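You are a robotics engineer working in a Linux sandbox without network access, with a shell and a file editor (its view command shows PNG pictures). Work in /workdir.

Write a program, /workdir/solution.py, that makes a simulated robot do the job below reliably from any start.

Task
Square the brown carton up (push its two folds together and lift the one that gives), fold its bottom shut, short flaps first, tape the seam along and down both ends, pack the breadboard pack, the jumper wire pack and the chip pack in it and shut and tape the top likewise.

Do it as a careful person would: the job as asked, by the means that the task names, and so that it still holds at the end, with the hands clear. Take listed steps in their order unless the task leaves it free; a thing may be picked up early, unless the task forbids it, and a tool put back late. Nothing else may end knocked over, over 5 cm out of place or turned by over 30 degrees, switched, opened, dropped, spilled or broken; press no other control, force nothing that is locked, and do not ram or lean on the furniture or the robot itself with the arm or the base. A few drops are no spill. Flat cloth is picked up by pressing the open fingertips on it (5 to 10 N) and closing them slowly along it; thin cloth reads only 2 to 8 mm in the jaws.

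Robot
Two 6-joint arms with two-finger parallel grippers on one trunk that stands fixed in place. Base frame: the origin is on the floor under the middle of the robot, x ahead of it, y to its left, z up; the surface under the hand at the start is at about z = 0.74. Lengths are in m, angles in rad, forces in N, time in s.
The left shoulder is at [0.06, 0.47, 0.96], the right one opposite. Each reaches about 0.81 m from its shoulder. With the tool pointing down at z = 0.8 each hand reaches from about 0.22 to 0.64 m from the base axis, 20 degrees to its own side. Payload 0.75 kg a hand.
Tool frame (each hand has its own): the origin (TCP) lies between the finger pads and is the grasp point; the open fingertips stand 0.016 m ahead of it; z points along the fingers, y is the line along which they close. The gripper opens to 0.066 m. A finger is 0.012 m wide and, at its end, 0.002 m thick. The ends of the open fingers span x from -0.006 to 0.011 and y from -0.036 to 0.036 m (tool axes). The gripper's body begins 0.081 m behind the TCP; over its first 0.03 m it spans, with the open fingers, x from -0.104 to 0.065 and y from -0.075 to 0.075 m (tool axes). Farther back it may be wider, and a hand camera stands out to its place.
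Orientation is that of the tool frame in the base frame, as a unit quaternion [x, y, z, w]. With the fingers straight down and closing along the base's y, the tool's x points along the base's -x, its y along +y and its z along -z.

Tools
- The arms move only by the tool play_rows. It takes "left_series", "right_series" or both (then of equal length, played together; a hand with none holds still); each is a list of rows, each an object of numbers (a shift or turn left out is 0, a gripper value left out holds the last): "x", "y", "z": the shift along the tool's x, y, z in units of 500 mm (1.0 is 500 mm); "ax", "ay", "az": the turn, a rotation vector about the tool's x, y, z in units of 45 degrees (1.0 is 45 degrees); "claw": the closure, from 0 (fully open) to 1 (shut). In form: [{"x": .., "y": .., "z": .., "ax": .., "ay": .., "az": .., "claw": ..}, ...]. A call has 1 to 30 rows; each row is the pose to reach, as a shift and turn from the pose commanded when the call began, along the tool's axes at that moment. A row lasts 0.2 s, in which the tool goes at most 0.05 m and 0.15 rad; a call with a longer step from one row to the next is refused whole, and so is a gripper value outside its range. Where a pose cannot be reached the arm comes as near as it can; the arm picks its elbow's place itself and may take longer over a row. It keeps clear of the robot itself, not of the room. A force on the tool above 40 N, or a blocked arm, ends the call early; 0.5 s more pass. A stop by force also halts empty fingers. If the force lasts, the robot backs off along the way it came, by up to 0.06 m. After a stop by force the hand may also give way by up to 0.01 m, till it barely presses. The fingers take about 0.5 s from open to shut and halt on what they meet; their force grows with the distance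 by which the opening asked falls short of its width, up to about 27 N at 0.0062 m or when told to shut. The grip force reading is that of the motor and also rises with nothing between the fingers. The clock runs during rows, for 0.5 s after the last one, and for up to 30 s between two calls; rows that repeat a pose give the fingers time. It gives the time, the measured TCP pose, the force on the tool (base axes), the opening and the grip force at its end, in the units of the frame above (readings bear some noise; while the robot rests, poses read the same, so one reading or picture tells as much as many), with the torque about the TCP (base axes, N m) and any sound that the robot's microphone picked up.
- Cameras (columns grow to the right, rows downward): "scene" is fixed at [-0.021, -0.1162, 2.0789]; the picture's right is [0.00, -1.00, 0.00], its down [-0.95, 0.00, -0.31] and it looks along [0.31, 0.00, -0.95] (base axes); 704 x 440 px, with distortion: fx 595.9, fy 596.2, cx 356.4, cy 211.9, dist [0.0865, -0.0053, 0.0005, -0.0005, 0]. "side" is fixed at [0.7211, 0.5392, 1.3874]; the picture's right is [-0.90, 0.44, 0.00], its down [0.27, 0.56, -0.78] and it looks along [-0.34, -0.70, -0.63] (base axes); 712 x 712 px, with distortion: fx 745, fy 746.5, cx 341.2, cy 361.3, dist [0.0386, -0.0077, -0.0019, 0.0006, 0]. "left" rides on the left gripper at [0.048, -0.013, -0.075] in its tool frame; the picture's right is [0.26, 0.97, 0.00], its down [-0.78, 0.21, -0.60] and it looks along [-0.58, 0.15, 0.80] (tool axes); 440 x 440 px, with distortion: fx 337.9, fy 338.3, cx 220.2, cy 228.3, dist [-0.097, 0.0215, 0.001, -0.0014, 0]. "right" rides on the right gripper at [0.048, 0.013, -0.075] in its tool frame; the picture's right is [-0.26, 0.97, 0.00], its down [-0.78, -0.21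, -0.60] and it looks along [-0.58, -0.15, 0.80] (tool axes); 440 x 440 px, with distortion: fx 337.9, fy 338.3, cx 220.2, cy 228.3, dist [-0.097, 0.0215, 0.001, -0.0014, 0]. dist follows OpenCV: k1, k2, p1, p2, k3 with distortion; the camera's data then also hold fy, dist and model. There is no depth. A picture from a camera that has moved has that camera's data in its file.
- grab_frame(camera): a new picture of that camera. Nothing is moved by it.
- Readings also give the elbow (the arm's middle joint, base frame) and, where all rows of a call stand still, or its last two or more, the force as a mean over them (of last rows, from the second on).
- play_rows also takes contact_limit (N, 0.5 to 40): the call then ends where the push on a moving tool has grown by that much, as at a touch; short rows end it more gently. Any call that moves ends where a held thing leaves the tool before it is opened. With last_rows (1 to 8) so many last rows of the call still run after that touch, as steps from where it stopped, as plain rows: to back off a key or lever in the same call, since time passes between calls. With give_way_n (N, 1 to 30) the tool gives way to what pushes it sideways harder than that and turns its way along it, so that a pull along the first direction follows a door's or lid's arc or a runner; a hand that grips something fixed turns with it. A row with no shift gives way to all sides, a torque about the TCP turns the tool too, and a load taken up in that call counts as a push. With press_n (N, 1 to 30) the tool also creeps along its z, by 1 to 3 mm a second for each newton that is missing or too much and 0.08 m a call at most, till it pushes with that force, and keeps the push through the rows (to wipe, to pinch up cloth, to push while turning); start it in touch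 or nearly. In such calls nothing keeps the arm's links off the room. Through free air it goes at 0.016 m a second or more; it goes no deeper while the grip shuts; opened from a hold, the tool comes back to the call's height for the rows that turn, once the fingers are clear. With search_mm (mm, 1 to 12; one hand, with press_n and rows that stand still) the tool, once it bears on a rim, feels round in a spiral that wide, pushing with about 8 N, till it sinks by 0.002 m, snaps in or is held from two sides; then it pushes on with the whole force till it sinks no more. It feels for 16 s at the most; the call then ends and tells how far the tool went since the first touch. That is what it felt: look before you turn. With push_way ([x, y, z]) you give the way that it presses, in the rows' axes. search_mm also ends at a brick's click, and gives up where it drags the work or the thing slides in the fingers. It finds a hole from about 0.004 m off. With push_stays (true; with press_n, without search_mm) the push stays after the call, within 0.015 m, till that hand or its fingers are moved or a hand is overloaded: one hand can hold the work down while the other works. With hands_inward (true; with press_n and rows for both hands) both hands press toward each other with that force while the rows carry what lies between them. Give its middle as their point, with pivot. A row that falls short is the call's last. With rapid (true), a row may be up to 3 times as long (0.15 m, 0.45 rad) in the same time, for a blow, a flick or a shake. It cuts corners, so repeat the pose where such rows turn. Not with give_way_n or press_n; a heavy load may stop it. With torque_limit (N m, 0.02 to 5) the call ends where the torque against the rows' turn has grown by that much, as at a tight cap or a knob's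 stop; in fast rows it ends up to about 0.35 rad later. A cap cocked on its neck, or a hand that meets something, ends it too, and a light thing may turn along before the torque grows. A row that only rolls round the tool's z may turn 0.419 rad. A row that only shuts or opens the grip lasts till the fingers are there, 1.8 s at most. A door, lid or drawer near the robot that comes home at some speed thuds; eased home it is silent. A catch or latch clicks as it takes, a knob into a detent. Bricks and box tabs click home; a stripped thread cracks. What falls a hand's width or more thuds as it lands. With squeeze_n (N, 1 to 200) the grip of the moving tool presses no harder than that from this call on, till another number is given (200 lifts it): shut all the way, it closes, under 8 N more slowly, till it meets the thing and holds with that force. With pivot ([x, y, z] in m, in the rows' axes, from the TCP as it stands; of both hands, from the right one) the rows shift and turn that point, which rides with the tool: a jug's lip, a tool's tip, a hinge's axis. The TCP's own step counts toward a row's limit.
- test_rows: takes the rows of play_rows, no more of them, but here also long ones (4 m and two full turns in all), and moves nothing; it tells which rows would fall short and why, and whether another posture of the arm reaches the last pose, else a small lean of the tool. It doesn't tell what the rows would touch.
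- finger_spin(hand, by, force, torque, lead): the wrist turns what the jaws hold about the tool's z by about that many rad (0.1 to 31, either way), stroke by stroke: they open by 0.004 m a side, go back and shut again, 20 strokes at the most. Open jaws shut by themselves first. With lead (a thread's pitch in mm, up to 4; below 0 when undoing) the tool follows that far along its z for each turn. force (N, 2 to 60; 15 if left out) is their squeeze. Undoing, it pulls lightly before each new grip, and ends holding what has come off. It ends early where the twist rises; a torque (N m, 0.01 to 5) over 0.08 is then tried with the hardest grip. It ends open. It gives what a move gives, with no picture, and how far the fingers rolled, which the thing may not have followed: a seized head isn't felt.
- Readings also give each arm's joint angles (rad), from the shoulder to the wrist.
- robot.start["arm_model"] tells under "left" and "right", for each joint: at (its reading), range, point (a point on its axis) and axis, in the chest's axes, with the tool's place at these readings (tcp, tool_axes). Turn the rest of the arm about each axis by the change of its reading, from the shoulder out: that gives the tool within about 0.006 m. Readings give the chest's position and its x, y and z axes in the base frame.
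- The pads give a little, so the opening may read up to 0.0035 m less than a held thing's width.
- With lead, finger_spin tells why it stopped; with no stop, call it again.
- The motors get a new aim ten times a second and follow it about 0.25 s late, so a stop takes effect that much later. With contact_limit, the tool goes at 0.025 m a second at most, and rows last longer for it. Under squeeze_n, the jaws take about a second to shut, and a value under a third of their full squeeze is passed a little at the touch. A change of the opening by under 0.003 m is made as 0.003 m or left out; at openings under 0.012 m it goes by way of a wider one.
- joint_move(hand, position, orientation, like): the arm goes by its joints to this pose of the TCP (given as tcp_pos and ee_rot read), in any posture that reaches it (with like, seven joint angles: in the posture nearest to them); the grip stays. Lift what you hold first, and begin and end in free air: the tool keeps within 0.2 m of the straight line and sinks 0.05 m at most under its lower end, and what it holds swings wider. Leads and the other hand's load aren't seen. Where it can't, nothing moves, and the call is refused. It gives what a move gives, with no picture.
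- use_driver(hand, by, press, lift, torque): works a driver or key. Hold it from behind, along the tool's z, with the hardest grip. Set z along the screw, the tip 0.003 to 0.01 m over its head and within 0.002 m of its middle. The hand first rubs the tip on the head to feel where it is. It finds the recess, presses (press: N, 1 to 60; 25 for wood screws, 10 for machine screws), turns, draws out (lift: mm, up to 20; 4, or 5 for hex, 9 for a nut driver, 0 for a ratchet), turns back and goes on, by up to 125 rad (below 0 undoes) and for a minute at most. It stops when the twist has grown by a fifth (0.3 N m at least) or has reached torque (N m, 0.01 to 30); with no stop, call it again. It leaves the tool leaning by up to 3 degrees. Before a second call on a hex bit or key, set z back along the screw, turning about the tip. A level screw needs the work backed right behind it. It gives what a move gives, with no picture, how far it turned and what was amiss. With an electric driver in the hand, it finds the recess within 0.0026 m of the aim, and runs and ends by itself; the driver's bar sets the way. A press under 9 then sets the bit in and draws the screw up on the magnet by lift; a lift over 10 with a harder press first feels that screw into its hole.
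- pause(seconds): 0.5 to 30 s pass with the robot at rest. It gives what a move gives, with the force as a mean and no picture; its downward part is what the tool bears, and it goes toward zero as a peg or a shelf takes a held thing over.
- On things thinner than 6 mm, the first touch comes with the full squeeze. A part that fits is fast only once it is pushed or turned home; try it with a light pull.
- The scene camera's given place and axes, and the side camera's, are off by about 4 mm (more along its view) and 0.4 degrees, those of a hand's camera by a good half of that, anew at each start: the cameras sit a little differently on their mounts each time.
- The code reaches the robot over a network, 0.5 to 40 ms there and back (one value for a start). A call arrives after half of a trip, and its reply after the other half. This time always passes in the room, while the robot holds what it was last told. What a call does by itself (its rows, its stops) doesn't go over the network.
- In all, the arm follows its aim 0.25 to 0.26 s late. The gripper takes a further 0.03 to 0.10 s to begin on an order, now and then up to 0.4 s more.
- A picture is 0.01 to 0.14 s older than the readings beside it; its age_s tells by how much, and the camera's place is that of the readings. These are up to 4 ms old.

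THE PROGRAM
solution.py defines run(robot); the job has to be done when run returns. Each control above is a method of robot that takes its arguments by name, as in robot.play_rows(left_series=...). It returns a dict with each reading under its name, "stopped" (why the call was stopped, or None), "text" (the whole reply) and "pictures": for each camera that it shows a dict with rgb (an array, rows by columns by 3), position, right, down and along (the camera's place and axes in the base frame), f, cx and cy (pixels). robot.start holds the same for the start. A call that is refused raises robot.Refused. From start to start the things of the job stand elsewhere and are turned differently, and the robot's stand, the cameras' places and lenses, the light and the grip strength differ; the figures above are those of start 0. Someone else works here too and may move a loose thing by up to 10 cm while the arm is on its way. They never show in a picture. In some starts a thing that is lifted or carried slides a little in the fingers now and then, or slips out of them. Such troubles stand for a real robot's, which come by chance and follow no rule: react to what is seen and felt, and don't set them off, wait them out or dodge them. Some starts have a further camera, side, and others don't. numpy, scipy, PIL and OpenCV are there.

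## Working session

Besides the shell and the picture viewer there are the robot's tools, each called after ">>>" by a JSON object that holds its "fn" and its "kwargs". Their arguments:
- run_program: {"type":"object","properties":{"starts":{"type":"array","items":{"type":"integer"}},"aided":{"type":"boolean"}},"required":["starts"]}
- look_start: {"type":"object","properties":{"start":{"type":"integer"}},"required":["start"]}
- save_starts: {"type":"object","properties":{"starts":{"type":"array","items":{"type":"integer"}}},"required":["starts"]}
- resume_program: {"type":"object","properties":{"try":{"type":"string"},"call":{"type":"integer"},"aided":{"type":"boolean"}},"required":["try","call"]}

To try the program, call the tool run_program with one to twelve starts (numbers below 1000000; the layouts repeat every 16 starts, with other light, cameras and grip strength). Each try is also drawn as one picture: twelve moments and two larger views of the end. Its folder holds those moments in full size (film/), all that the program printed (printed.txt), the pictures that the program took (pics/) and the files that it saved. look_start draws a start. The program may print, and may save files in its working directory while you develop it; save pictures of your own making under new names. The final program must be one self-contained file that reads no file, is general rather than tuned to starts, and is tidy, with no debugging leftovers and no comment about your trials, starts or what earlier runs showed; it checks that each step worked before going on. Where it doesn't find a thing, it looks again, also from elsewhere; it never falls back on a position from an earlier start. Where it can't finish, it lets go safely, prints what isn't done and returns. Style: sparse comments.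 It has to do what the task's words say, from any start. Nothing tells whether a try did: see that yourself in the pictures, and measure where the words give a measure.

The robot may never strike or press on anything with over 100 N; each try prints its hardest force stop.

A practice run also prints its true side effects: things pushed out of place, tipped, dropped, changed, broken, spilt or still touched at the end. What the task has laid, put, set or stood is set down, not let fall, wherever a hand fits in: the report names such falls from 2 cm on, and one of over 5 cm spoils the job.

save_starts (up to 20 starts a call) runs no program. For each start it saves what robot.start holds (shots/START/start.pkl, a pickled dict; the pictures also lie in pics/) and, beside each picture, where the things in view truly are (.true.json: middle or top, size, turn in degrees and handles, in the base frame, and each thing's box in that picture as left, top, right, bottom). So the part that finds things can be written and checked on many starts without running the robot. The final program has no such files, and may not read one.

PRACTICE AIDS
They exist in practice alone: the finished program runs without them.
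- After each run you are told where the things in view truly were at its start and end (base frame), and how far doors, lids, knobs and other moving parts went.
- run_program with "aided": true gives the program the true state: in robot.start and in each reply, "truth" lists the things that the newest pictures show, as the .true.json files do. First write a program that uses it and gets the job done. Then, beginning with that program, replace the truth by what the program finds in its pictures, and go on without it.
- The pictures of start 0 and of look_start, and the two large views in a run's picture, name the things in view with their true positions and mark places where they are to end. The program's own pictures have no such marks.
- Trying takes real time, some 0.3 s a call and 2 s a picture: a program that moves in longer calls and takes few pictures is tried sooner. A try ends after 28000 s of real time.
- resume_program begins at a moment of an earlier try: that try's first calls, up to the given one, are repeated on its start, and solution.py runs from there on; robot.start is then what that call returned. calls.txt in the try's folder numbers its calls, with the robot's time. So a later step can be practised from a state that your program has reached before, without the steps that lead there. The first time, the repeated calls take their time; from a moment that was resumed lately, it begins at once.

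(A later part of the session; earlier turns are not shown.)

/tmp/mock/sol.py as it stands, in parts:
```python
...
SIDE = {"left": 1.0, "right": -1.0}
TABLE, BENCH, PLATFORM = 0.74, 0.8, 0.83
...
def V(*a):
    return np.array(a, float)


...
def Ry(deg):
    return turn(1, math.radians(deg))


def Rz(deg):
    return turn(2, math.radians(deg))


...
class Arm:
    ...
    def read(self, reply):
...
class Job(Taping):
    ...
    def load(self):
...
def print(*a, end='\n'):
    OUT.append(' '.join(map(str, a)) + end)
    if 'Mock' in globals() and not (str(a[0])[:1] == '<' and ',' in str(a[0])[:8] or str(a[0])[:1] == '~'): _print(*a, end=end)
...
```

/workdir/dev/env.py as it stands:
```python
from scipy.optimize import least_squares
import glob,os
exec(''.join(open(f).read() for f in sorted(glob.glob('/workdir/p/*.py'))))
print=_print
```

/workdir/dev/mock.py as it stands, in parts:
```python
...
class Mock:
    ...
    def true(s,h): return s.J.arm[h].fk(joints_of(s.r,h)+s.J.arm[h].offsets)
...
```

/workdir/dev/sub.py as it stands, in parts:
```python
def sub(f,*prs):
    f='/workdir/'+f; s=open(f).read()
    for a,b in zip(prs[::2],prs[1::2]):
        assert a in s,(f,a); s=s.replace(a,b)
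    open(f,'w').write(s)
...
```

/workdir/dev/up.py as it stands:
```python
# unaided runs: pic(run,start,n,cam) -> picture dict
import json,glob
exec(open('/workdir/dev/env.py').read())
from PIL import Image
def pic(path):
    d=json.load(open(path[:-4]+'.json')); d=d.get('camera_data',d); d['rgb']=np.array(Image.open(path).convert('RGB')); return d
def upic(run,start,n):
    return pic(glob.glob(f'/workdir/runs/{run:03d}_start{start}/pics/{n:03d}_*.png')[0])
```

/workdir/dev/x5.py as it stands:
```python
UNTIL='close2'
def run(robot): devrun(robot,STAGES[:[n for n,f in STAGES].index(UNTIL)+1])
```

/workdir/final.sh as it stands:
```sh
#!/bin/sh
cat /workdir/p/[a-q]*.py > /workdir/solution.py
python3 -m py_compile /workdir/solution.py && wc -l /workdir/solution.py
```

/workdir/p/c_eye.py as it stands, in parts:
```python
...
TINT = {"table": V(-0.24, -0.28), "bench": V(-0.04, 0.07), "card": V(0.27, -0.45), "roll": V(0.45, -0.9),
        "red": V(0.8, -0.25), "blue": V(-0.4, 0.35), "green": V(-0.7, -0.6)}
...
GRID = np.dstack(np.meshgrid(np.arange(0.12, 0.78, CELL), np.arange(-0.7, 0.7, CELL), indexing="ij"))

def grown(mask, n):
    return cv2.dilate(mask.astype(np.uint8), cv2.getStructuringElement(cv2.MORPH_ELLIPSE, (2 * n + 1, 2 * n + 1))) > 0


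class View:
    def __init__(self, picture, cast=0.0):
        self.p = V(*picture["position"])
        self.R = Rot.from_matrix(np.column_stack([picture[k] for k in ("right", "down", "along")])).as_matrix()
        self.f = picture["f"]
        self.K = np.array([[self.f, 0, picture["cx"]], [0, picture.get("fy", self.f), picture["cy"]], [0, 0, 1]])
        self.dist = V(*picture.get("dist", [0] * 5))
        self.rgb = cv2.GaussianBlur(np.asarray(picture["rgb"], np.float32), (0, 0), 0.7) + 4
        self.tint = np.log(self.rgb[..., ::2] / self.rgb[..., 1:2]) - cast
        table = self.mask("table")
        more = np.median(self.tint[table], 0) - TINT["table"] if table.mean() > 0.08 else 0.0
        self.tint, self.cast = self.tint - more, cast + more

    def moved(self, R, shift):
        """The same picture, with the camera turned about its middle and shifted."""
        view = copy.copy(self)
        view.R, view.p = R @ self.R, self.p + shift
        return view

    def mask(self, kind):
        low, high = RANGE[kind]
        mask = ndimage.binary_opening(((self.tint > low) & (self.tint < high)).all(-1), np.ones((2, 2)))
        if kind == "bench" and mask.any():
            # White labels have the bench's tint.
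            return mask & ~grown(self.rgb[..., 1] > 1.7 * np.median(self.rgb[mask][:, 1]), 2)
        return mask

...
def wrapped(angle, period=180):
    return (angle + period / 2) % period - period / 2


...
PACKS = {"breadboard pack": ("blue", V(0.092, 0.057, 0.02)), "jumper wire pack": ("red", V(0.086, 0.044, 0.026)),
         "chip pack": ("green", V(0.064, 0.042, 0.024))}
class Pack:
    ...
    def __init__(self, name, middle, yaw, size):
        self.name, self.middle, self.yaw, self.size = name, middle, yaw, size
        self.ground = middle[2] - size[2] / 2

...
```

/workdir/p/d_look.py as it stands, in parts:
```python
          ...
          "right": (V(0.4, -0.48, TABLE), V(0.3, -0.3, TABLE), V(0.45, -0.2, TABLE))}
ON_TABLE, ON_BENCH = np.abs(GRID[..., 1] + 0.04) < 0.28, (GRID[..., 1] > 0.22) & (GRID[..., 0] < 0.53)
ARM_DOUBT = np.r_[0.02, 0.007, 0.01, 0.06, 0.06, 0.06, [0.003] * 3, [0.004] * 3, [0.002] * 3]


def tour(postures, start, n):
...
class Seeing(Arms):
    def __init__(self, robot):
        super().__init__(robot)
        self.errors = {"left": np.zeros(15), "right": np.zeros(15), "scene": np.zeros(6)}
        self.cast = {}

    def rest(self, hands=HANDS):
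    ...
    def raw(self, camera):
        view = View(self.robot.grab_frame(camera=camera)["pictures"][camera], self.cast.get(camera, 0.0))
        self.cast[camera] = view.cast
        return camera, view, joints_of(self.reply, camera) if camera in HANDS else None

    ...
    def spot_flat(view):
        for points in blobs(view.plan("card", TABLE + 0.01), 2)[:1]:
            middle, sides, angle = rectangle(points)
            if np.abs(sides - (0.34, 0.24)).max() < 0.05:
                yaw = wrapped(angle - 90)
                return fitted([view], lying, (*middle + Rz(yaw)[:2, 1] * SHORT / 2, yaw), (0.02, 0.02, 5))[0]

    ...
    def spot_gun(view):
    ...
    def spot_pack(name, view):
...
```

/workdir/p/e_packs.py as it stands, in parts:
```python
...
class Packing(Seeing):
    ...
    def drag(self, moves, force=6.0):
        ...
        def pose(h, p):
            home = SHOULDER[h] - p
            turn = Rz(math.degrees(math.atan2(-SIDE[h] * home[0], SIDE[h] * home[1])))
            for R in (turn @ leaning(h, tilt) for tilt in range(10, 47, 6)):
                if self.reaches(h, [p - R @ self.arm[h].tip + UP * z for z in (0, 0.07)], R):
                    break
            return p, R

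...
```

```bash
cd /workdir && for r in runs/*_start{6,22,38,54}; do [ -f $r/dev.txt ] && (echo $r; sed -n '/== park/,/== square/p' $r/dev.txt | cut -c1-170; grep -m1 '^cal' $r/dev.txt); done 2>/dev/null | tail -40; grep -rhi "body" runs/*/dev.txt | cut -c1-200 | sort | uniq | head
```

```text
runs/085_start38
== park 47
<pick@70> jump 334,111,753 100 180,0 ('0,2,6', 1)
<pick@86> brea 513,94,750 71 180,-12 ('3,1,13', 1)
<pick@93> chip 225,51,752 103 False False
drag 1 101
<pick@112> chip 316,73,752 114 180,0 ('-0,1,8', 0)
== square 121
cal 0,-0,-0,-1,3,3 0,-1,0,-0,1,4
runs/088_start54
== park 47
<pick@65> jump 334,111,753 100 180,0 ('1,2,11', 2)
<pick@82> brea 513,93,750 71 180,-12 ('5,0,9', 1)
<pick@89> chip 224,51,752 103 False False
NOTE@91 left hand out of reach, approached as far as the arm can: row 4 (row 4: the arm would meet the robot's body; short by 0.006 m and 0.0 rad)
Trying again: a move was stopped: out of reach.
!!@91 a move was stopped: out of reach [('set_aside', 1020), ('drag', 896)]
<pick@104> chip 224,51,752 103 False False
drag 1 112
<pick@123> chip 322,76,752 115 180,0 ('1,1,9', 0)
== square 131
cal 0,-0,-0,-1,3,3 0,-0,-0,-0,0,3
runs/096_start54
runs/097_start54
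NOTE@1130 left hand out of reach, approached as far as the arm can: row 5 (row 5: the arm would meet the robot's body; short by 0.026 m and 0.0 rad)
NOTE@315 right hand out of reach, approached as far as the arm can: row 1 (row 1: the arm would meet the robot's body; short by 0.006 m and 0.0 rad)
NOTE@316 right hand out of reach, approached as far as the arm can: row 1 (row 1: the arm would meet the robot's body; short by 0.011 m and 0.0 rad)
NOTE@324 right hand out of reach, approached as far as the arm can: row 5 (row 5: the arm would meet the robot's body; short by 0.003 m and 0.0 rad)
NOTE@325 right hand out of reach, approached as far as the arm can: row 3 (row 3: the arm would meet the robot's body; short by 0.006 m and 0.0 rad)
NOTE@431 right hand out of reach, approached as far as the arm can: row 1 (row 1: the arm would meet the robot's body; short by 0.005 m and 0.0 rad)
NOTE@432 right hand out of reach, approached as far as the arm can: row 1 (row 1: the arm would meet the robot's body; short by 0.004 m and 0.0 rad)
NOTE@433 right hand out of reach, approached as far as the arm can: row 1 (row 1: the arm would meet the robot's body; short by 0.005 m and 0.0 rad)
NOTE@434 right hand out of reach, approached as far as the arm can: row 1 (row 1: the arm would meet the robot's body; short by 0.005 m and 0.0 rad)
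NOTE@435 right hand out of reach, approached as far as the arm can: row 1 (row 1: the arm would meet the robot's body; short by 0.006 m and 0.0 rad)
```

>>> {"fn": "save_starts", "kwargs": {"starts": [220,221,222,223,224,225,226,227,228,229,230,231,232,233,234,235,236,237,238,239]}}

```text
shots/220: start.pkl, pics/000_scene.true.json, pics/000_right.true.json, pics/000_left.true.json, pics/000_side.true.json
shots/221: start.pkl, pics/000_scene.true.json, pics/000_right.true.json, pics/000_left.true.json, pics/000_side.true.json
shots/222: start.pkl, pics/000_scene.true.json, pics/000_right.true.json, pics/000_left.true.json, pics/000_side.true.json
shots/223: start.pkl, pics/000_scene.true.json, pics/000_right.true.json, pics/000_left.true.json, pics/000_side.true.json
shots/224: start.pkl, pics/000_scene.true.json, pics/000_right.true.json, pics/000_left.true.json, pics/000_side.true.json
shots/225: start.pkl, pics/000_scene.true.json, pics/000_right.true.json, pics/000_left.true.json, pics/000_side.true.json
shots/226: start.pkl, pics/000_scene.true.json, pics/000_right.true.json, pics/000_left.true.json, pics/000_side.true.json
shots/227: start.pkl, pics/000_scene.true.json, pics/000_right.true.json, pics/000_left.true.json, pics/000_side.true.json
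shots/228: start.pkl, pics/000_scene.true.json, pics/000_right.true.json, pics/000_left.true.json, pics/000_side.true.json
shots/229: start.pkl, pics/000_scene.true.json, pics/000_right.true.json, pics/000_left.true.json, pics/000_side.true.json
shots/230: start.pkl, pics/000_scene.true.json, pics/000_right.true.json, pics/000_left.true.json, pics/000_side.true.json
shots/231: start.pkl, pics/000_scene.true.json, pics/000_right.true.json, pics/000_left.true.json, pics/000_side.true.json
shots/232: start.pkl, pics/000_scene.true.json, pics/000_right.true.json, pics/000_left.true.json, pics/000_side.true.json
shots/233: start.pkl, pics/000_scene.true.json, pics/000_right.true.json, pics/000_left.true.json, pics/000_side.true.json
shots/234: start.pkl, pics/000_scene.true.json, pics/000_right.true.json, pics/000_left.true.json, pics/000_side.true.json
shots/235: start.pkl, pics/000_scene.true.json, pics/000_right.true.json, pics/000_left.true.json, pics/000_side.true.json
shots/236: start.pkl, pics/000_scene.true.json, pics/000_right.true.json, pics/000_left.true.json, pics/000_side.true.json
shots/237: start.pkl, pics/000_scene.true.json, pics/000_right.true.json, pics/000_left.true.json, pics/000_side.true.json
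shots/238: start.pkl, pics/000_scene.true.json, pics/000_right.true.json, pics/000_left.true.json, pics/000_side.true.json
shots/239: start.pkl, pics/000_scene.true.json, pics/000_right.true.json, pics/000_left.true.json, pics/000_side.true.json
```

```bash
cd /workdir && cat > /tmp/e.py <<'E'
exec(open('dev/sub.py').read())
sub('p/c_eye.py','''    def __init__(self, picture, cast=0.0):''','''    def __init__(self, picture, cast=None):''',
'''        self.tint = np.log(self.rgb[..., ::2] / self.rgb[..., 1:2]) - cast
''','''        self.tint = np.log(self.rgb[..., ::2] / self.rgb[..., 1:2])
        cast = self.likely_cast() if cast is None else cast
        self.tint -= cast
''','''    def moved(self, R, shift):''','''    def likely_cast(self):
        """The colour cast under which most of the table's area looks like table or card."""
        spots = GRID[ON_TABLE & (np.abs(GRID[..., 0] - 0.42) < 0.2)][::13]
        pixels = self.pixels(np.c_[spots, np.full(len(spots), TABLE)]).astype(int)[:, ::-1]
        tints = KDTree(self.tint[tuple(pixels[((pixels >= 0) & (pixels < self.tint.shape[:2])).all(1)].T)])
        casts = np.array(list(product(np.arange(-0.4, 0.41, 0.02), repeat=2)))
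        table, card = (tints.query_ball_point(casts + TINT[kind], 0.07, return_length=True) for kind in ("table", "card"))
        return casts[np.argmax(np.sqrt(table) + np.sqrt(card))]

    def moved(self, R, shift):''',
'''

def grown(mask, n):''','''ON_TABLE, ON_BENCH = np.abs(GRID[..., 1] + 0.04) < 0.28, (GRID[..., 1] > 0.22) & (GRID[..., 0] < 0.53)


def grown(mask, n):''')
sub('p/d_look.py','''ON_TABLE, ON_BENCH = np.abs(GRID[..., 1] + 0.04) < 0.28, (GRID[..., 1] > 0.22) & (GRID[..., 0] < 0.53)
''','','self.cast.get(camera, 0.0)','self.cast.get(camera)')
sub('p/e_packs.py','''            turn = Rz(math.degrees(math.atan2(-SIDE[h] * home[0], SIDE[h] * home[1])))
''','''            off_platform = Ry(np.clip(300 * (0.29 - p[0]), 0, 25))
            turn = off_platform @ Rz(math.degrees(math.atan2(-SIDE[h] * home[0], SIDE[h] * home[1])))
''')
E
python3 /tmp/e.py; sed -n 3,13p p/c_eye.py; cat > dev/casts.py <<'E'
exec(open('/workdir/dev/up.py').read())
import time
seen={}
for f in sorted(glob.glob('/workdir/shots/*/pics/000_scene.png')+glob.glob('/workdir/runs/*/pics/000_scene.png')):
    seen[int(f.split('/')[3].split('start')[-1])]=f
rows=[]
for s,f in sorted(seen.items()):
    for cam in ('scene','left','right'):
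        p=pic(f.replace('scene',cam)); v=View(p); v0=View(p,0.0)
        spots=GRID[ON_TABLE&(np.abs(GRID[...,0]-.42)<.2)]
        card=v.tint[v.mask('card')]; 
        rows.append((s,cam,*v.cast,*(v0.cast+np.zeros(2)),v.mask('table').mean(),v.mask('card').mean(),*(np.median(card,0) if len(card) else (0,0)),np.median(v.rgb[v.mask('table')][:,1]),(v.rgb.max(-1)>257)[v.mask('card')].mean() if len(card) else 0))
import pickle; pickle.dump(rows,open('/tmp/casts.pkl','wb'))
for cam in ('scene','left','right'):
    a=np.array([r[2:] for r in rows if r[1]==cam]); print(cam,len(a)); print(np.round(np.percentile(a,[0,5,50,95,100],axis=0),2))
for r in rows:
    if np.abs(np.array(r[2:4])-r[4:6]).max()>.03 or np.abs(r[2:4]).max()>.16: print(r[:2],np.round(r[2:],2))
E
time python3 dev/casts.py
```

```text
# Seeing: things are told by their tint (log red/green, log blue/green) and placed by their outline against the table

TINT = {"table": V(-0.24, -0.28), "bench": V(-0.04, 0.07), "card": V(0.27, -0.45), "roll": V(0.45, -0.9),
        "red": V(0.8, -0.25), "blue": V(-0.4, 0.35), "green": V(-0.7, -0.6)}
RANGE = {"table": ((-0.42, -0.45), (-0.1, -0.12)), "bench": ((-0.15, -0.04), (0.04, 0.19)),
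         "card": ((0.17, -0.7), (0.42, -0.33)), "roll": ((0.33, -2), (0.75, -0.74)),
         "red": ((0.7, -0.6), (3, 0.2)), "blue": ((-2, 0.24), (-0.2, 2)), "green": ((-3, -2), (-0.55, -0.42))}
CUBE = np.array([[a, b, c] for a in (-0.5, 0.5) for b in (-0.5, 0.5) for c in (-0.5, 0.5)])
CELL, BLEED = 0.002, 0.3
GRID = np.dstack(np.meshgrid(np.arange(0.12, 0.78, CELL), np.arange(-0.7, 0.7, CELL), indexing="ij"))
ON_TABLE, ON_BENCH = np.abs(GRID[..., 1] + 0.04) < 0.28, (GRID[..., 1] > 0.22) & (GRID[..., 0] < 0.53)
scene 105
[[ -0.2   -0.09  -0.08  -0.09   0.12   0.03   0.24  -0.47  83.6    0.  ]
 [ -0.06  -0.05  -0.05  -0.05   0.17   0.04   0.25  -0.47  91.82   0.  ]
 [ -0.01  -0.    -0.01  -0.     0.22   0.06   0.28  -0.45 107.96   0.  ]
 [  0.04   0.06   0.04   0.06   0.32   0.1    0.29  -0.44 131.09   0.  ]
 [  0.1    0.07   0.11   0.13   0.39   0.11   0.3   -0.43 139.37   0.  ]]
left 105
[[ -0.08  -0.07  -0.08  -0.07   0.24   0.     0.21  -0.46 105.88   0.  ]
 [ -0.06  -0.03  -0.06  -0.03   0.29   0.02   0.23  -0.45 113.4    0.  ]
 [  0.     0.02   0.     0.02   0.35   0.06   0.25  -0.45 133.81   0.  ]
 [  0.05   0.08   0.05   0.08   0.48   0.11   0.26  -0.43 164.25   0.  ]
 [  0.08   0.09   0.08   0.09   0.53   0.12   0.27  -0.42 171.38   0.63]]
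right 105
[[ -0.1   -0.07  -0.1   -0.07   0.19   0.08   0.23  -0.49  82.87   0.  ]
 [ -0.05  -0.05  -0.05  -0.05   0.24   0.17   0.24  -0.47  94.44   0.  ]
 [  0.    -0.01   0.    -0.01   0.31   0.28   0.27  -0.44 111.06   0.  ]
 [  0.06   0.05   0.06   0.05   0.43   0.38   0.29  -0.44 137.55   0.  ]
 [  0.08   0.08   0.08   0.08   0.46   0.42   0.3   -0.43 183.95   0.07]]
(64, 'scene') [ -0.2    0.06   0.11   0.13   0.29   0.08   0.27  -0.44 131.01   0.  ]
real	0m31.089s
user	0m30.347s
sys	0m0.396s
```

```bash
cd /workdir && cat > dev/percept.py <<'E'
exec(open('/workdir/dev/up.py').read())
import sys
for s in map(int,sys.argv[1:]):
    out=[]
    for cam in ('scene','left'):
        f=f'/workdir/shots/{s}/pics/000_{cam}.png'; v=View(pic(f)); T=json.load(open(f[:-4]+'.true.json')); T=T if isinstance(T,list) else T.get('things',T)
        T={t['name']:t for t in T}
        for name in PACKS:
            p=Seeing.spot_pack(name,v); t=T.get(name)
            if p is None: out.append('-' if t else '.')
            elif t is None: out.append(f'?{name[:4]}{np.round(p.middle,2)}')
            else: out.append(f"{np.linalg.norm((p.middle-t['centre'])[:2])*1e3:.0f}")
        if cam=='scene':
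            g=Seeing.spot_gun(v); t=T.get('red tape gun')
            out.append('g'+('-' if g is None else '?' if t is None else f"{np.linalg.norm((g.c-g.W@V(.0367,.0113,0)-t['centre'])[:2])*1e3:.0f}/{wrapped(g.yaw-t['yaw'],360):.0f}/{g.tilt}")+('' if t else '.'))
            fl=Seeing.spot_flat(v); t=T.get('brown carton')
            out.append('c'+('-' if fl is None else f"{np.linalg.norm(fl[:2]-t['centre'][:2])*1e3:.0f}")+' |')
    print(s,*out,end='   ' if s%2==0 else '\n')
E
(python3 dev/percept.py $(seq 200 219) > /tmp/o1.txt & python3 dev/percept.py $(seq 220 239) > /tmp/o2.txt; wait); cat /tmp/o1.txt /tmp/o2.txt; python3 - <<'E'
exec(open('/workdir/dev/up.py').read())
for f in sorted(glob.glob('/workdir/runs/098_start64/pics/*.png')):
    if 'side' in f: continue
    v=View(pic(f)); print(f[-13:-4],np.round(v.cast,2),Seeing.spot_flat(v),end='; ')
E
```

```text
200 2 - 3 g-. c3 | 17 14 14   201 - 14 13 g- c11 | 9 12 -
202 7 7 14 g-. c5 | - 2 -   203 4 - 5 g10/0/0 c- | 24 14 -
204 11 15 10 g15/-0/0 c8 | 12 5 2   205 4 1 1 g4/-0/0 c1 | 22 13 15
206 22 20 23 g21/0/0 c21 | 22 31 13   207 8 8 9 g- c8 | 15 10 10
208 1 0 1 g- c1 | 5 4 -   209 6 6 7 g- c7 | 11 - 16
210 6 6 6 g- c7 | 34 31 39   211 2 2 2 g?. c1 | 15 17 -
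212 3 1 3 g- c3 | 23 23 21   213 6 - 8 g5/1/0 c4 | 8 12 25
214 12 13 - g11/0/0 c11 | 21 19 26   215 8 7 7 g- c6 | - 23 21
216 11 10 - g7/0/0 c10 | 20 16 16   217 - 6 6 g6/1/0 c5 | 7 10 -
218 3 3 1 g- c3 | 11 7 4   219 3 3 2 g0/0/0 c3 | 28 16 -
220 12 13 12 g?. c13 | 12 4 2   221 - 15 11 g- c10 | 15 7 13
222 3 3 2 g?. c2 | 29 36 19   223 6 7 7 g- c5 | 9 6 -
224 13 12 12 g- c12 | 2 7 -   225 6 7 6 g- c8 | 12 - 20
226 2 - 2 g2/1/0 c1 | 38 36 41   227 2 - - g?. c2 | 16 15 18
228 5 4 13 g- c5 | 18 19 17   229 7 6 4 g4/1/0 c5 | 11 14 28
230 - 5 5 g- c7 | 15 20 -   231 8 10 2 g10/-1/0 c11 | 22 25 23
232 2 1 - g- c3 | 21 17 19   233 8 8 7 g- c7 | 7 11 -
234 10 10 6 g- c10 | 12 8 5   235 11 11 18 g?. c12 | 20 8 -
236 1 1 10 g- c1 | 14 8 3   237 10 8 8 g- c6 | 15 6 7
238 5 6 6 g- c5 | 25 31 15   239 10 10 12 g- c13 | 8 6 -
/000_left [0.01 0.02] None; 000_right [-0.04  0.  ] None; 000_scene [-0.2   0.06] [  0.3212  -0.1265 -12.53  ]; 003_scene [-0.2   0.06] [  0.3212  -0.1266 -12.3721]; /005_left [0.01 0.02] None; 006_scene [-0.21  0.06] [  0.3211  -0.1266 -12.3743]; /008_left [0.01 0.01] None; 009_scene [-0.21  0.06] [  0.3212  -0.1266 -12.3893]; /011_left [0.01 0.01] None; 012_scene [-0.21  0.06] [  0.3216  -0.1266 -12.5077]; /014_left [-0.18  0.32] None; 015_scene [-0.21  0.06] [  0.3212  -0.1266 -12.3749]; 018_right [-0.03  0.02] None; 019_scene [-0.21  0.06] [  0.3211  -0.1266 -12.3472]; 021_right [-0.03  0.01] None; 022_scene [-0.21  0.06] [  0.3211  -0.1267 -12.3985]; 024_right [-0.03  0.01] None; 025_scene [-0.21  0.06] [  0.3206  -0.1265 -12.298 ]; 
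```

```bash
cd /workdir && cat > /tmp/e.py <<'E'
exec(open('dev/sub.py').read())
sub('p/d_look.py','self.cast.get(camera)','self.cast[camera]','        self.cast = {}\n','        self.cast = {camera: View(robot.start["pictures"][camera]).cast for camera in self.errors}\n')
E
python3 /tmp/e.py; grep -n "start\b" dev/mock.py | head; ls runs/098_start66/pics | grep png | awk -F_ '$1>355 && $1<450' | tr '\n' ' '; for s in 66 68; do awk '$1>372 && $1<412{printf "%s:%.1f%s ", $1, $2-t, substr($4,1,1)} {t=$2}' runs/098_start$s/calls.txt; echo; done
```

```text
12:        s.start=pickle.load(open(f'/workdir/shots/{n%16}/start.pkl','rb')); s.r={k:v for k,v in s.start.items() if k!='pictures'}; T={}
83:        s.pics+=1; d=dict(s.start['pictures'][camera]); d['dist']=[0]*5; A=np.column_stack([d[k] for k in('right','down','along')]); e=V(*d['position'])
85:            p0,R0=fk(camera,joints_of(s.start,camera)); p,R=s.P[camera]; A=R@R0.T@A; e=p+R@R0.T@(e-p0)
357_scene.png 358_scene.png 360_right.png 363_scene.png 377_scene.png 379_left.png 380_right.png 382_scene.png 384_scene.png 412_scene.png 414_left.png 415_right.png 417_scene.png 419_scene.png 433_scene.png 435_left.png 436_right.png 438_scene.png 440_left.png 373:1.1p 374:1.4p 375:1.5p 376:3.9p 377:0.0g 378:2.8p 379:0.0g 380:0.0g 381:2.3p 382:0.0g 383:5.3p 384:0.0g 385:1.5p 386:0.8p 387:0.9p 388:0.8p 389:0.7p 390:0.7p 391:1.2p 392:1.1p 393:0.9p 394:1.0p 395:1.3p 396:1.5p 397:3.4p 398:0.0g 399:2.8p 400:0.0g 401:0.0g 402:2.6p 403:0.0g 404:3.5p 405:0.0g 406:1.7p 407:0.8p 408:0.7p 409:0.7p 410:0.7p 411:1.1p 
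373:1.8p 374:1.2p 375:1.3p 376:1.5p 377:4.0p 378:0.0g 379:2.8p 380:0.0g 381:0.0g 382:2.4p 383:0.0g 384:5.1p 385:0.0g 386:1.6p 387:0.9p 388:1.0p 389:0.7p 390:0.7p 391:0.7p 392:0.9p 393:0.9p 394:1.1p 395:1.0p 396:1.3p 397:1.5p 398:3.3p 399:0.0g 400:2.8p 401:0.0g 402:0.0g 403:2.4p 404:0.0g 405:3.5p 406:0.0g 407:1.6p 408:0.7p 409:0.7p 410:0.7p 411:1.1p 
```

```bash
cd /workdir && for s in 66 68; do awk '$1>436 && $1<468{printf "%s:%.1f%s ", $1, $2-t, substr($4,1,1)} {t=$2}' runs/098_start$s/calls.txt; echo; done; ls runs/098_start66/pics | grep png | awk -F_ '$1>438 && $1<475' | tr '\n' ' '; cat dev/mont.py | head -20
```

```text
437:0.9p 438:0.7p 439:0.7p 440:1.3p 441:1.7p 442:1.3p 443:0.9p 444:3.5p 445:0.0g 446:0.8p 447:1.3p 448:1.3p 449:0.9p 450:0.7p 451:0.7p 452:0.7p 453:1.1p 454:2.3p 455:2.3p 456:0.0g 457:2.8p 458:0.0g 459:0.0g 460:2.4p 461:0.0g 462:0.6g 463:2.2p 464:0.0g 465:1.3p 466:0.7p 467:0.7p 
437:0.8p 438:0.7p 439:1.3p 440:1.7p 441:1.3p 442:0.9p 443:3.5p 444:0.0g 445:0.8p 446:1.3p 447:1.4p 448:0.9p 449:0.8p 450:0.7p 451:0.7p 452:0.7p 453:1.1p 454:2.3p 455:2.4p 456:0.0g 457:2.8p 458:0.0g 459:0.0g 460:2.3p 461:0.0g 462:0.7g 463:2.1p 464:0.1g 465:1.3p 466:0.7p 467:1.1p 
440_left.png 451_scene.png 461_scene.png 463_left.png 464_right.png 466_scene.png 467_scene.png 469_left.png import sys,glob,cv2,numpy as np
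def mont(files,out,cols=3,w=440):
    ims=[]
    for f in files:
        i=cv2.imread(f) if isinstance(f,str) else f
        i=cv2.resize(i,(w,int(i.shape[0]*w/i.shape[1])),interpolation=cv2.INTER_AREA if i.shape[1]>w else cv2.INTER_CUBIC)
        if isinstance(f,str): cv2.putText(i,f.split('/')[-1][:-4],(3,12),0,0.45,(0,255,255),1)
        ims.append(i)
    rows=[]
    for k in range(0,len(ims),cols):
        r=ims[k:k+cols]; h=max(i.shape[0] for i in r)
        r=[np.pad(i,((0,h-i.shape[0]),(0,0),(0,0))) for i in r]+[np.zeros((h,w,3),np.uint8)]*(cols-len(r))
        rows.append(np.hstack(r))
    cv2.imwrite(out,np.vstack(rows))
if __name__=='__main__':
    mont(sys.argv[3:],'/workdir/v/m.png',int(sys.argv[1]),int(sys.argv[2]))
```

```bash
cd /workdir && python3 dev/mock.py dev/x5.py 6 | cut -c1-200; ./final.sh; rm -rf dev/p_v2; cp -r p dev/p_v2
```

```text
6 t=770 calls 462 pics 97 Not 340,-135 38.0 Not 340,-135 38.0 clear_table:lchip=-3@44 long:lbox=1@189 long:rbox=-2@202 end_strip:rlean=-48@240 end_strip:rsing=6@240 end_strip:hands=8@250 load2:lbox=-2
1885 /workdir/solution.py
```

>>> {"fn": "run_program", "kwargs": {"starts": [64,70,72,73,74,75,76,77,78,79]}}

```text
start 64: the program ran to its end; ended at 922 s after 640 calls; force stops 0; side effects: none; picture: runs/101_start64/film.png
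truly, at the start (base frame, m): brown carton middle [0.324, -0.124, 0.742], turned -102.0 degrees; breadboard pack middle [0.595, 0.119, 0.75], turned -38.0 degrees; brown carton inside top [0.28, -0.115, 0.813], turned -102.0 degrees; jumper wire pack middle [0.418, 0.076, 0.753], turned 91.0 degrees; chip pack middle [0.516, -0.049, 0.752], turned 68.0 degrees; brown carton back top flap middle [0.379, -0.279, 0.751], turned to 0.0 degrees (shut 90.0, open 0.0); brown carton back wall middle [0.295, -0.261, 0.751], turned to 178.0 degrees (shut 90.0, open 0.0); brown carton front top flap middle [0.408, -0.142, 0.742], turned to 0.0 degrees (shut 90.0, open 0.0); brown carton left top flap middle [0.411, -0.112, 0.748], turned to 0.0 degrees (shut 90.0, open 0.0); brown carton left wall middle [0.33, -0.094, 0.748], turned to 2.0 degrees (shut 90.0, open 0.0); brown carton back bottom flap middle [0.21, -0.243, 0.751], turned to 0.0 degrees (shut 90.0, open 0.0); brown carton front bottom flap middle [0.24, -0.106, 0.742], turned to 0.0 degrees (shut 90.0, open 0.0); brown carton left bottom flap middle [0.25, -0.077, 0.748], turned to 0.0 degrees (shut 90.0, open 0.0); red tape gun middle [0.428, -0.483, 0.769], turned 2.0 degrees; carton leaflet middle [0.781, -0.237, 0.873], turned -96.0 degrees
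truly, at the end (base frame, m): brown carton middle [0.396, -0.094, 0.792], turned -52.0 degrees; breadboard pack middle [0.358, -0.125, 0.754], turned 40.0 degrees; brown carton inside top [0.339, -0.138, 0.748], turned -52.0 degrees; jumper wire pack middle [0.347, -0.131, 0.776], turned -142.0 degrees; chip pack middle [0.339, -0.137, 0.801], turned -141.0 degrees; red tape gun middle [0.432, -0.485, 0.769], turned -1.0 degrees; brown carton back top flap middle [0.313, -0.163, 0.843], turned to 89.9 degrees (shut 90.0, open 0.0); brown carton right top flap middle [0.38, -0.192, 0.839], turned to 90.0 degrees (shut 90.0, open 0.0); brown carton back wall middle [0.285, -0.185, 0.792], turned to 91.4 degrees (shut 90.0, open 0.0); brown carton right wall middle [0.403, -0.219, 0.792], turned to 88.6 degrees (shut 90.0, open 0.0); brown carton front top flap middle [0.368, -0.116, 0.843], turned to 90.3 degrees (shut 90.0, open 0.0); brown carton left top flap middle [0.3, -0.087, 0.839], turned to 90.0 degrees (shut 90.0, open 0.0); brown carton left wall middle [0.277, -0.059, 0.792], turned to 88.6 degrees (shut 90.0, open 0.0); brown carton back bottom flap middle [0.313, -0.163, 0.742], turned to 90.0 degrees (shut 90.0, open 0.0); red meter lead middle [0.57, 0.408, 0.806]; black meter lead middle [0.577, 0.406, 0.806]
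truly, parts that move: brown carton back top flap turns from 90 (shut) to 0 (open) degrees: 0 at the start, -0.7 to 90.3 on the way, 89.9 at the end; brown carton back wall turns from 90 (shut) to 0 (open) degrees: 178 at the start, 45 to 178 on the way, 91.4 at the end; brown carton front top flap turns from 90 (shut) to 0 (open) degrees: 0 at the start, -0.7 to 90.4 on the way, 90.3 at the end; brown carton left top flap turns from 90 (shut) to 0 (open) degrees: 0 at the start, 0 to 130.8 on the way, 90 at the end; brown carton left wall turns from 90 (shut) to 0 (open) degrees: 2 at the start, 2 to 135 on the way, 88.6 at the end; brown carton back bottom flap turns from 90 (shut) to 0 (open) degrees: 0 at the start, -0.8 to 90.3 on the way, 90 at the end; brown carton front bottom flap turns from 90 (shut) to 0 (open) degrees: 0 at the start, -0.4 to 90.3 on the way, 90 at the end; brown carton left bottom flap turns from 90 (shut) to 0 (open) degrees: 0 at the start, 0 to 137.2 on the way, 89.7 at the end
The carton is packed, shut and taped at both ends.

start 70: the program ran to its end; ended at 994 s after 674 calls; force stops 0; side effects: none; picture: runs/101_start70/film.png
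truly, at the start (base frame, m): brown carton middle [0.311, -0.117, 0.742], turned -91.0 degrees; breadboard pack middle [0.513, 0.094, 0.75], turned -108.0 degrees; brown carton inside top [0.267, -0.116, 0.813], turned -91.0 degrees; jumper wire pack middle [0.334, 0.111, 0.753], turned 100.0 degrees; chip pack middle [0.224, 0.051, 0.752], turned 103.0 degrees; brown carton left wall middle [0.312, -0.087, 0.748], turned to 2.0 degrees (shut 90.0, open 0.0); brown carton back wall middle [0.308, -0.257, 0.751], turned to 178.0 degrees (shut 90.0, open 0.0); brown carton left top flap middle [0.394, -0.089, 0.748], turned to 0.0 degrees (shut 90.0, open 0.0); brown carton front top flap middle [0.398, -0.119, 0.742], turned to 0.0 degrees (shut 90.0, open 0.0); brown carton left bottom flap middle [0.23, -0.085, 0.748], turned to 0.0 degrees (shut 90.0, open 0.0); brown carton front bottom flap middle [0.225, -0.115, 0.742], turned to 0.0 degrees (shut 90.0, open 0.0); brown carton back top flap middle [0.395, -0.259, 0.751], turned to 0.0 degrees (shut 90.0, open 0.0); brown carton back bottom flap middle [0.222, -0.255, 0.751], turned to 0.0 degrees (shut 90.0, open 0.0); red tape gun middle [0.502, -0.425, 0.769], turned 23.0 degrees; red meter lead middle [0.57, 0.408, 0.806]; black meter lead middle [0.577, 0.406, 0.806]
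truly, at the end (base frame, m): brown carton middle [0.397, -0.095, 0.792], turned -53.0 degrees; breadboard pack middle [0.36, -0.128, 0.755], turned 37.0 degrees; brown carton inside top [0.34, -0.137, 0.748], turned -53.0 degrees; jumper wire pack middle [0.348, -0.132, 0.778], turned -144.0 degrees; chip pack middle [0.35, -0.131, 0.803], turned -143.0 degrees; brown carton right top flap middle [0.38, -0.193, 0.839], turned to 90.0 degrees (shut 90.0, open 0.0); brown carton back top flap middle [0.313, -0.162, 0.843], turned to 89.9 degrees (shut 90.0, open 0.0); brown carton back wall middle [0.285, -0.184, 0.792], turned to 91.7 degrees (shut 90.0, open 0.0); brown carton right wall middle [0.402, -0.221, 0.792], turned to 88.3 degrees (shut 90.0, open 0.0); red tape gun middle [0.509, -0.424, 0.769], turned 22.0 degrees; brown carton front top flap middle [0.369, -0.116, 0.843], turned to 90.3 degrees (shut 90.0, open 0.0); brown carton left top flap middle [0.302, -0.086, 0.839], turned to 90.0 degrees (shut 90.0, open 0.0); brown carton left wall middle [0.28, -0.058, 0.792], turned to 88.3 degrees (shut 90.0, open 0.0); brown carton back bottom flap middle [0.313, -0.162, 0.742], turned to 90.0 degrees (shut 90.0, open 0.0); red meter lead middle [0.57, 0.408, 0.806]; black meter lead middle [0.577, 0.406, 0.806]
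truly, parts that move: brown carton left wall turns from 90 (shut) to 0 (open) degrees: 2 at the start, 2 to 135 on the way, 88.3 at the end; brown carton back wall turns from 90 (shut) to 0 (open) degrees: 178 at the start, 45 to 178 on the way, 91.7 at the end; brown carton left top flap turns from 90 (shut) to 0 (open) degrees: 0 at the start, 0 to 120.8 on the way, 90 at the end; brown carton front top flap turns from 90 (shut) to 0 (open) degrees: 0 at the start, -1.1 to 90.3 on the way, 90.3 at the end; brown carton left bottom flap turns from 90 (shut) to 0 (open) degrees: 0 at the start, 0 to 134.3 on the way, 89.7 at the end; brown carton front bottom flap turns from 90 (shut) to 0 (open) degrees: 0 at the start, -0.2 to 90.3 on the way, 90 at the end; brown carton back top flap turns from 90 (shut) to 0 (open) degrees: 0 at the start, -0.7 to 90.3 on the way, 89.9 at the end; brown carton back bottom flap turns from 90 (shut) to 0 (open) degrees: 0 at the start, -0.2 to 90.4 on the way, 90 at the end
Trying again: a move was stopped: stopped in row 7 (left hand): the held thing left the tool; the commanded pose is now the measured one.
Trying again: a move was stopped: stopped in row 7 (right hand): the held thing left the tool; the commanded pose is now the measured one.
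The carton is packed, shut and taped at both ends.

start 72: the program ran to its end; ended at 2218 s after 1552 calls; force stops 0; side effects: none; picture: runs/101_start72/film.png
truly, at the start (base frame, m): brown carton middle [0.365, -0.11, 0.742], turned -90.0 degrees; breadboard pack middle [0.532, 0.141, 0.75], turned 54.0 degrees; brown carton inside top [0.32, -0.11, 0.813], turned -90.0 degrees; jumper wire pack middle [0.375, 0.053, 0.753], turned -130.0 degrees; chip pack middle [0.423, 0.187, 0.752], turned 165.0 degrees; brown carton back wall middle [0.365, -0.25, 0.751], turned to 178.0 degrees (shut 90.0, open 0.0); brown carton back bottom flap middle [0.279, -0.25, 0.751], turned to 0.0 degrees (shut 90.0, open 0.0); brown carton back top flap middle [0.451, -0.25, 0.751], turned to 0.0 degrees (shut 90.0, open 0.0); brown carton left wall middle [0.365, -0.08, 0.748], turned to 2.0 degrees (shut 90.0, open 0.0); brown carton left bottom flap middle [0.283, -0.08, 0.748], turned to 0.0 degrees (shut 90.0, open 0.0); brown carton front bottom flap middle [0.279, -0.11, 0.742], turned to 0.0 degrees (shut 90.0, open 0.0); brown carton front top flap middle [0.451, -0.11, 0.742], turned to 0.0 degrees (shut 90.0, open 0.0); brown carton left top flap middle [0.447, -0.08, 0.748], turned to 0.0 degrees (shut 90.0, open 0.0); red tape gun middle [0.414, -0.461, 0.769], turned 10.0 degrees; red meter lead middle [0.57, 0.408, 0.806]; black meter lead middle [0.577, 0.406, 0.806]
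truly, at the end (base frame, m): brown carton middle [0.413, -0.073, 0.792], turned -55.0 degrees; breadboard pack middle [0.372, -0.104, 0.754], turned 35.0 degrees; brown carton inside top [0.354, -0.114, 0.748], turned -55.0 degrees; jumper wire pack middle [0.364, -0.11, 0.777], turned -145.0 degrees; chip pack middle [0.366, -0.109, 0.801], turned -146.0 degrees; brown carton right top flap middle [0.392, -0.171, 0.839], turned to 90.0 degrees (shut 90.0, open 0.0); brown carton back top flap middle [0.326, -0.138, 0.845], turned to 86.1 degrees (shut 90.0, open 0.0); brown carton back wall middle [0.297, -0.158, 0.792], turned to 91.8 degrees (shut 90.0, open 0.0); brown carton left top flap middle [0.318, -0.061, 0.839], turned to 90.0 degrees (shut 90.0, open 0.0); red tape gun middle [0.503, -0.341, 0.789], turned 45.0 degrees; brown carton right wall middle [0.413, -0.199, 0.792], turned to 88.2 degrees (shut 90.0, open 0.0); brown carton left wall middle [0.297, -0.032, 0.792], turned to 88.2 degrees (shut 90.0, open 0.0); red meter lead middle [0.57, 0.408, 0.806]; black meter lead middle [0.577, 0.406, 0.806]; brown carton front top flap middle [0.383, -0.093, 0.843], turned to 90.3 degrees (shut 90.0, open 0.0)
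truly, parts that move: brown carton back wall turns from 90 (shut) to 0 (open) degrees: 178 at the start, 45 to 178 on the way, 91.8 at the end; brown carton back bottom flap turns from 90 (shut) to 0 (open) degrees: 0 at the start, -1.1 to 90.4 on the way, 90 at the end; brown carton back top flap turns from 90 (shut) to 0 (open) degrees: 0 at the start, -1.6 to 90.4 on the way, 86.1 at the end; brown carton left wall turns from 90 (shut) to 0 (open) degrees: 2 at the start, 2 to 135 on the way, 88.2 at the end; brown carton left bottom flap turns from 90 (shut) to 0 (open) degrees: 0 at the start, 0 to 132.5 on the way, 89.7 at the end; brown carton front bottom flap turns from 90 (shut) to 0 (open) degrees: 0 at the start, -0.9 to 90.4 on the way, 90 at the end; brown carton front top flap turns from 90 (shut) to 0 (open) degrees: 0 at the start, -1.9 to 90.4 on the way, 90.3 at the end; brown carton left top flap turns from 90 (shut) to 0 (open) degrees: 0 at the start, 0 to 122.5 on the way, 90 at the end
Trying again: a move was stopped: stopped in row 7 (right hand): the held thing left the tool; the commanded pose is now the measured one.
Trying again: a move was stopped: stopped in row 15 (right hand): the held thing left the tool; the commanded pose is now the measured one.
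The bottom tape runs only 4 cm down an end.
Trying again: a move was stopped: out of reach.
Trying again: a move was stopped: stopped in row 6 (right hand): the held thing left the tool; the commanded pose is now the measured one.
Trying again: a move was stopped: stopped in row 29 (right hand): the held thing left the tool; the commanded pose is now the measured one.
Trying again: the fingers missed the tape gun.
Trying again: the fingers missed the tape gun.
Trying again: the fingers missed the tape gun.
Trying again: the fingers missed the tape gun.
Trying again: the fingers missed the tape gun.
Trying again: the strip could not be begun.
Trying again: the fingers missed the tape gun.
Trying again: the fingers missed the tape gun.
Trying again: the fingers missed the tape gun.
Trying again: the fingers missed the tape gun.
Trying again: the fingers missed the tape gun.
Trying again: the strip could not be begun.
Trying again: the fingers missed the tape gun.
Trying again: the fingers missed the tape gun.
Trying again: the fingers missed the tape gun.
Trying again: the fingers missed the tape gun.
Trying again: the fingers missed the tape gun.
Trying again: the strip could not be begun.
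Trying again: the fingers missed the tape gun.
Trying again: the fingers missed the tape gun.
Trying again: the fingers missed the tape gun.
Trying again: the fingers missed the tape gun.
Trying again: the fingers missed the tape gun.
Trying again: the strip could not be begun.
Stopped: the tape does not cover the seam and both ends. Not done: shut and tape the top.

start 73: the program ran to its end; ended at 916 s after 612 calls; force stops 0; side effects: none; picture: runs/101_start73/film.png
truly, at the start (base frame, m): brown carton middle [0.391, -0.126, 0.742], turned -111.0 degrees; breadboard pack middle [0.5, 0.091, 0.75], turned 93.0 degrees; brown carton inside top [0.349, -0.11, 0.813], turned -111.0 degrees; jumper wire pack middle [0.336, 0.135, 0.753], turned 163.0 degrees; chip pack middle [0.281, 0.057, 0.752], turned 18.0 degrees; brown carton back top flap middle [0.422, -0.287, 0.751], turned to 0.0 degrees (shut 90.0, open 0.0); brown carton back wall middle [0.341, -0.257, 0.751], turned to 178.0 degrees (shut 90.0, open 0.0); brown carton front top flap middle [0.472, -0.156, 0.742], turned to 0.0 degrees (shut 90.0, open 0.0); brown carton left top flap middle [0.479, -0.127, 0.748], turned to 0.0 degrees (shut 90.0, open 0.0); brown carton left wall middle [0.401, -0.098, 0.748], turned to 2.0 degrees (shut 90.0, open 0.0); brown carton back bottom flap middle [0.261, -0.226, 0.751], turned to 0.0 degrees (shut 90.0, open 0.0); brown carton front bottom flap middle [0.31, -0.095, 0.742], turned to 0.0 degrees (shut 90.0, open 0.0); brown carton left bottom flap middle [0.324, -0.068, 0.748], turned to 0.0 degrees (shut 90.0, open 0.0); carton leaflet middle [0.67, -0.104, 0.873], turned -86.0 degrees; red tape gun middle [0.434,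 -0.502, 0.769], turned 10.0 degrees
truly, at the end (base frame, m): brown carton middle [0.395, -0.092, 0.792], turned -52.0 degrees; breadboard pack middle [0.357, -0.125, 0.754], turned -141.0 degrees; brown carton inside top [0.339, -0.137, 0.748], turned -52.0 degrees; jumper wire pack middle [0.346, -0.13, 0.777], turned -141.0 degrees; chip pack middle [0.339, -0.134, 0.801], turned 39.0 degrees; brown carton back top flap middle [0.313, -0.162, 0.843], turned to 90.0 degrees (shut 90.0, open 0.0); brown carton right top flap middle [0.38, -0.191, 0.839], turned to 90.0 degrees (shut 90.0, open 0.0); red tape gun middle [0.439, -0.505, 0.769], turned 10.0 degrees; brown carton back wall middle [0.285, -0.184, 0.792], turned to 91.8 degrees (shut 90.0, open 0.0); brown carton right wall middle [0.403, -0.219, 0.792], turned to 88.2 degrees (shut 90.0, open 0.0); brown carton front top flap middle [0.367, -0.114, 0.843], turned to 90.3 degrees (shut 90.0, open 0.0); brown carton left top flap middle [0.3, -0.086, 0.839], turned to 90.0 degrees (shut 90.0, open 0.0); brown carton left wall middle [0.277, -0.058, 0.792], turned to 88.2 degrees (shut 90.0, open 0.0); brown carton back bottom flap middle [0.313, -0.162, 0.742], turned to 90.0 degrees (shut 90.0, open 0.0); red meter lead middle [0.57, 0.408, 0.806]; black meter lead middle [0.576, 0.406, 0.806]
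truly, parts that move: brown carton back top flap turns from 90 (shut) to 0 (open) degrees: 0 at the start, -0.7 to 90.4 on the way, 90 at the end; brown carton back wall turns from 90 (shut) to 0 (open) degrees: 178 at the start, 45 to 178 on the way, 91.8 at the end; brown carton front top flap turns from 90 (shut) to 0 (open) degrees: 0 at the start, -1 to 90.3 on the way, 90.3 at the end; brown carton left top flap turns from 90 (shut) to 0 (open) degrees: 0 at the start, 0 to 131.9 on the way, 90 at the end; brown carton left wall turns from 90 (shut) to 0 (open) degrees: 2 at the start, 2 to 135 on the way, 88.2 at the end; brown carton back bottom flap turns from 90 (shut) to 0 (open) degrees: 0 at the start, -0.3 to 90.3 on the way, 90 at the end; brown carton front bottom flap turns from 90 (shut) to 0 (open) degrees: 0 at the start, -0.9 to 90.3 on the way, 90 at the end; brown carton left bottom flap turns from 90 (shut) to 0 (open) degrees: 0 at the start, 0 to 130.5 on the way, 89.7 at the end
The carton is packed, shut and taped at both ends.

start 74: the program ran to its end; ended at 966 s after 656 calls; force stops 0; side effects: none; picture: runs/101_start74/film.png
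truly, at the start (base frame, m): brown carton middle [0.346, -0.127, 0.742], turned -67.0 degrees; breadboard pack middle [0.536, 0.042, 0.75], turned -59.0 degrees; brown carton inside top [0.305, -0.145, 0.813], turned -67.0 degrees; jumper wire pack middle [0.419, 0.071, 0.753], turned 63.0 degrees; chip pack middle [0.269, 0.081, 0.752], turned 109.0 degrees; brown carton back wall middle [0.402, -0.256, 0.751], turned to 178.0 degrees (shut 90.0, open 0.0); brown carton back bottom flap middle [0.323, -0.29, 0.751], turned to 0.0 degrees (shut 90.0, open 0.0); brown carton left top flap middle [0.41, -0.067, 0.748], turned to 0.0 degrees (shut 90.0, open 0.0); brown carton back top flap middle [0.481, -0.221, 0.751], turned to 0.0 degrees (shut 90.0, open 0.0); brown carton left wall middle [0.334, -0.099, 0.748], turned to 2.0 degrees (shut 90.0, open 0.0); brown carton front bottom flap middle [0.267, -0.161, 0.742], turned to 0.0 degrees (shut 90.0, open 0.0); brown carton left bottom flap middle [0.259, -0.132, 0.748], turned to 0.0 degrees (shut 90.0, open 0.0); brown carton front top flap middle [0.426, -0.093, 0.742], turned to 0.0 degrees (shut 90.0, open 0.0); red tape gun middle [0.468, -0.469, 0.769], turned 9.0 degrees
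truly, at the end (base frame, m): brown carton middle [0.395, -0.093, 0.792], turned -52.0 degrees; breadboard pack middle [0.355, -0.128, 0.753], turned 40.0 degrees; brown carton inside top [0.339, -0.138, 0.748], turned -52.0 degrees; jumper wire pack middle [0.35, -0.132, 0.776], turned 38.0 degrees; chip pack middle [0.344, -0.134, 0.801], turned -142.0 degrees; brown carton back top flap middle [0.314, -0.164, 0.843], turned to 90.0 degrees (shut 90.0, open 0.0); brown carton right top flap middle [0.38, -0.193, 0.839], turned to 90.0 degrees (shut 90.0, open 0.0); brown carton back wall middle [0.286, -0.186, 0.792], turned to 92.3 degrees (shut 90.0, open 0.0); brown carton right wall middle [0.403, -0.22, 0.792], turned to 87.7 degrees (shut 90.0, open 0.0); red tape gun middle [0.473, -0.473, 0.769], turned 8.0 degrees; brown carton front top flap middle [0.367, -0.115, 0.843], turned to 90.3 degrees (shut 90.0, open 0.0); brown carton left top flap middle [0.3, -0.087, 0.839], turned to 90.0 degrees (shut 90.0, open 0.0); brown carton left wall middle [0.277, -0.06, 0.792], turned to 87.7 degrees (shut 90.0, open 0.0); brown carton back bottom flap middle [0.314, -0.164, 0.742], turned to 90.0 degrees (shut 90.0, open 0.0); red meter lead middle [0.57, 0.408, 0.806]; black meter lead middle [0.577, 0.406, 0.806]
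truly, parts that move: brown carton back wall turns from 90 (shut) to 0 (open) degrees: 178 at the start, 45 to 178 on the way, 92.3 at the end; brown carton back bottom flap turns from 90 (shut) to 0 (open) degrees: 0 at the start, -0.7 to 90.3 on the way, 90 at the end; brown carton left top flap turns from 90 (shut) to 0 (open) degrees: 0 at the start, 0 to 131.6 on the way, 90 at the end; brown carton back top flap turns from 90 (shut) to 0 (open) degrees: 0 at the start, -0.8 to 90.4 on the way, 90 at the end; brown carton left wall turns from 90 (shut) to 0 (open) degrees: 2 at the start, 2 to 135 on the way, 87.7 at the end; brown carton front bottom flap turns from 90 (shut) to 0 (open) degrees: 0 at the start, -1.1 to 90.3 on the way, 90 at the end; brown carton left bottom flap turns from 90 (shut) to 0 (open) degrees: 0 at the start, 0 to 136.2 on the way, 89.7 at the end; brown carton front top flap turns from 90 (shut) to 0 (open) degrees: 0 at the start, -5.6 to 90.3 on the way, 90.3 at the end
Trying again: a move was stopped: stopped in row 3 (left hand): the held thing left the tool; the commanded pose is now the measured one.
Trying again: a move was stopped: stopped in row 13 (right hand): the held thing left the tool; the commanded pose is now the measured one.
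The carton is packed, shut and taped at both ends.

start 75: the program ran to its end; ended at 960 s after 673 calls; force stops 0; side effects: none; picture: runs/101_start75/film.png
truly, at the start (base frame, m): brown carton middle [0.411, -0.099, 0.742], turned -104.0 degrees; breadboard pack middle [0.571, 0.13, 0.75], turned 115.0 degrees; brown carton inside top [0.368, -0.089, 0.813], turned -104.0 degrees; jumper wire pack middle [0.364, 0.147, 0.753], turned -15.0 degrees; chip pack middle [0.248, 0.061, 0.752], turned 123.0 degrees; brown carton left bottom flap middle [0.338, -0.05, 0.748], turned to 0.0 degrees (shut 90.0, open 0.0); brown carton back bottom flap middle [0.294, -0.215, 0.751], turned to 0.0 degrees (shut 90.0, open 0.0); brown carton back wall middle [0.378, -0.235, 0.751], turned to 178.0 degrees (shut 90.0, open 0.0); brown carton front bottom flap middle [0.327, -0.079, 0.742], turned to 0.0 degrees (shut 90.0, open 0.0); brown carton left wall middle [0.418, -0.07, 0.748], turned to 2.0 degrees (shut 90.0, open 0.0); brown carton back top flap middle [0.462, -0.255, 0.751], turned to 0.0 degrees (shut 90.0, open 0.0); brown carton front top flap middle [0.495, -0.119, 0.742], turned to 0.0 degrees (shut 90.0, open 0.0); brown carton left top flap middle [0.498, -0.089, 0.748], turned to 0.0 degrees (shut 90.0, open 0.0); red tape gun middle [0.362, -0.434, 0.769], turned 8.0 degrees; red meter lead middle [0.57, 0.408, 0.806]; black meter lead middle [0.577, 0.406, 0.806]
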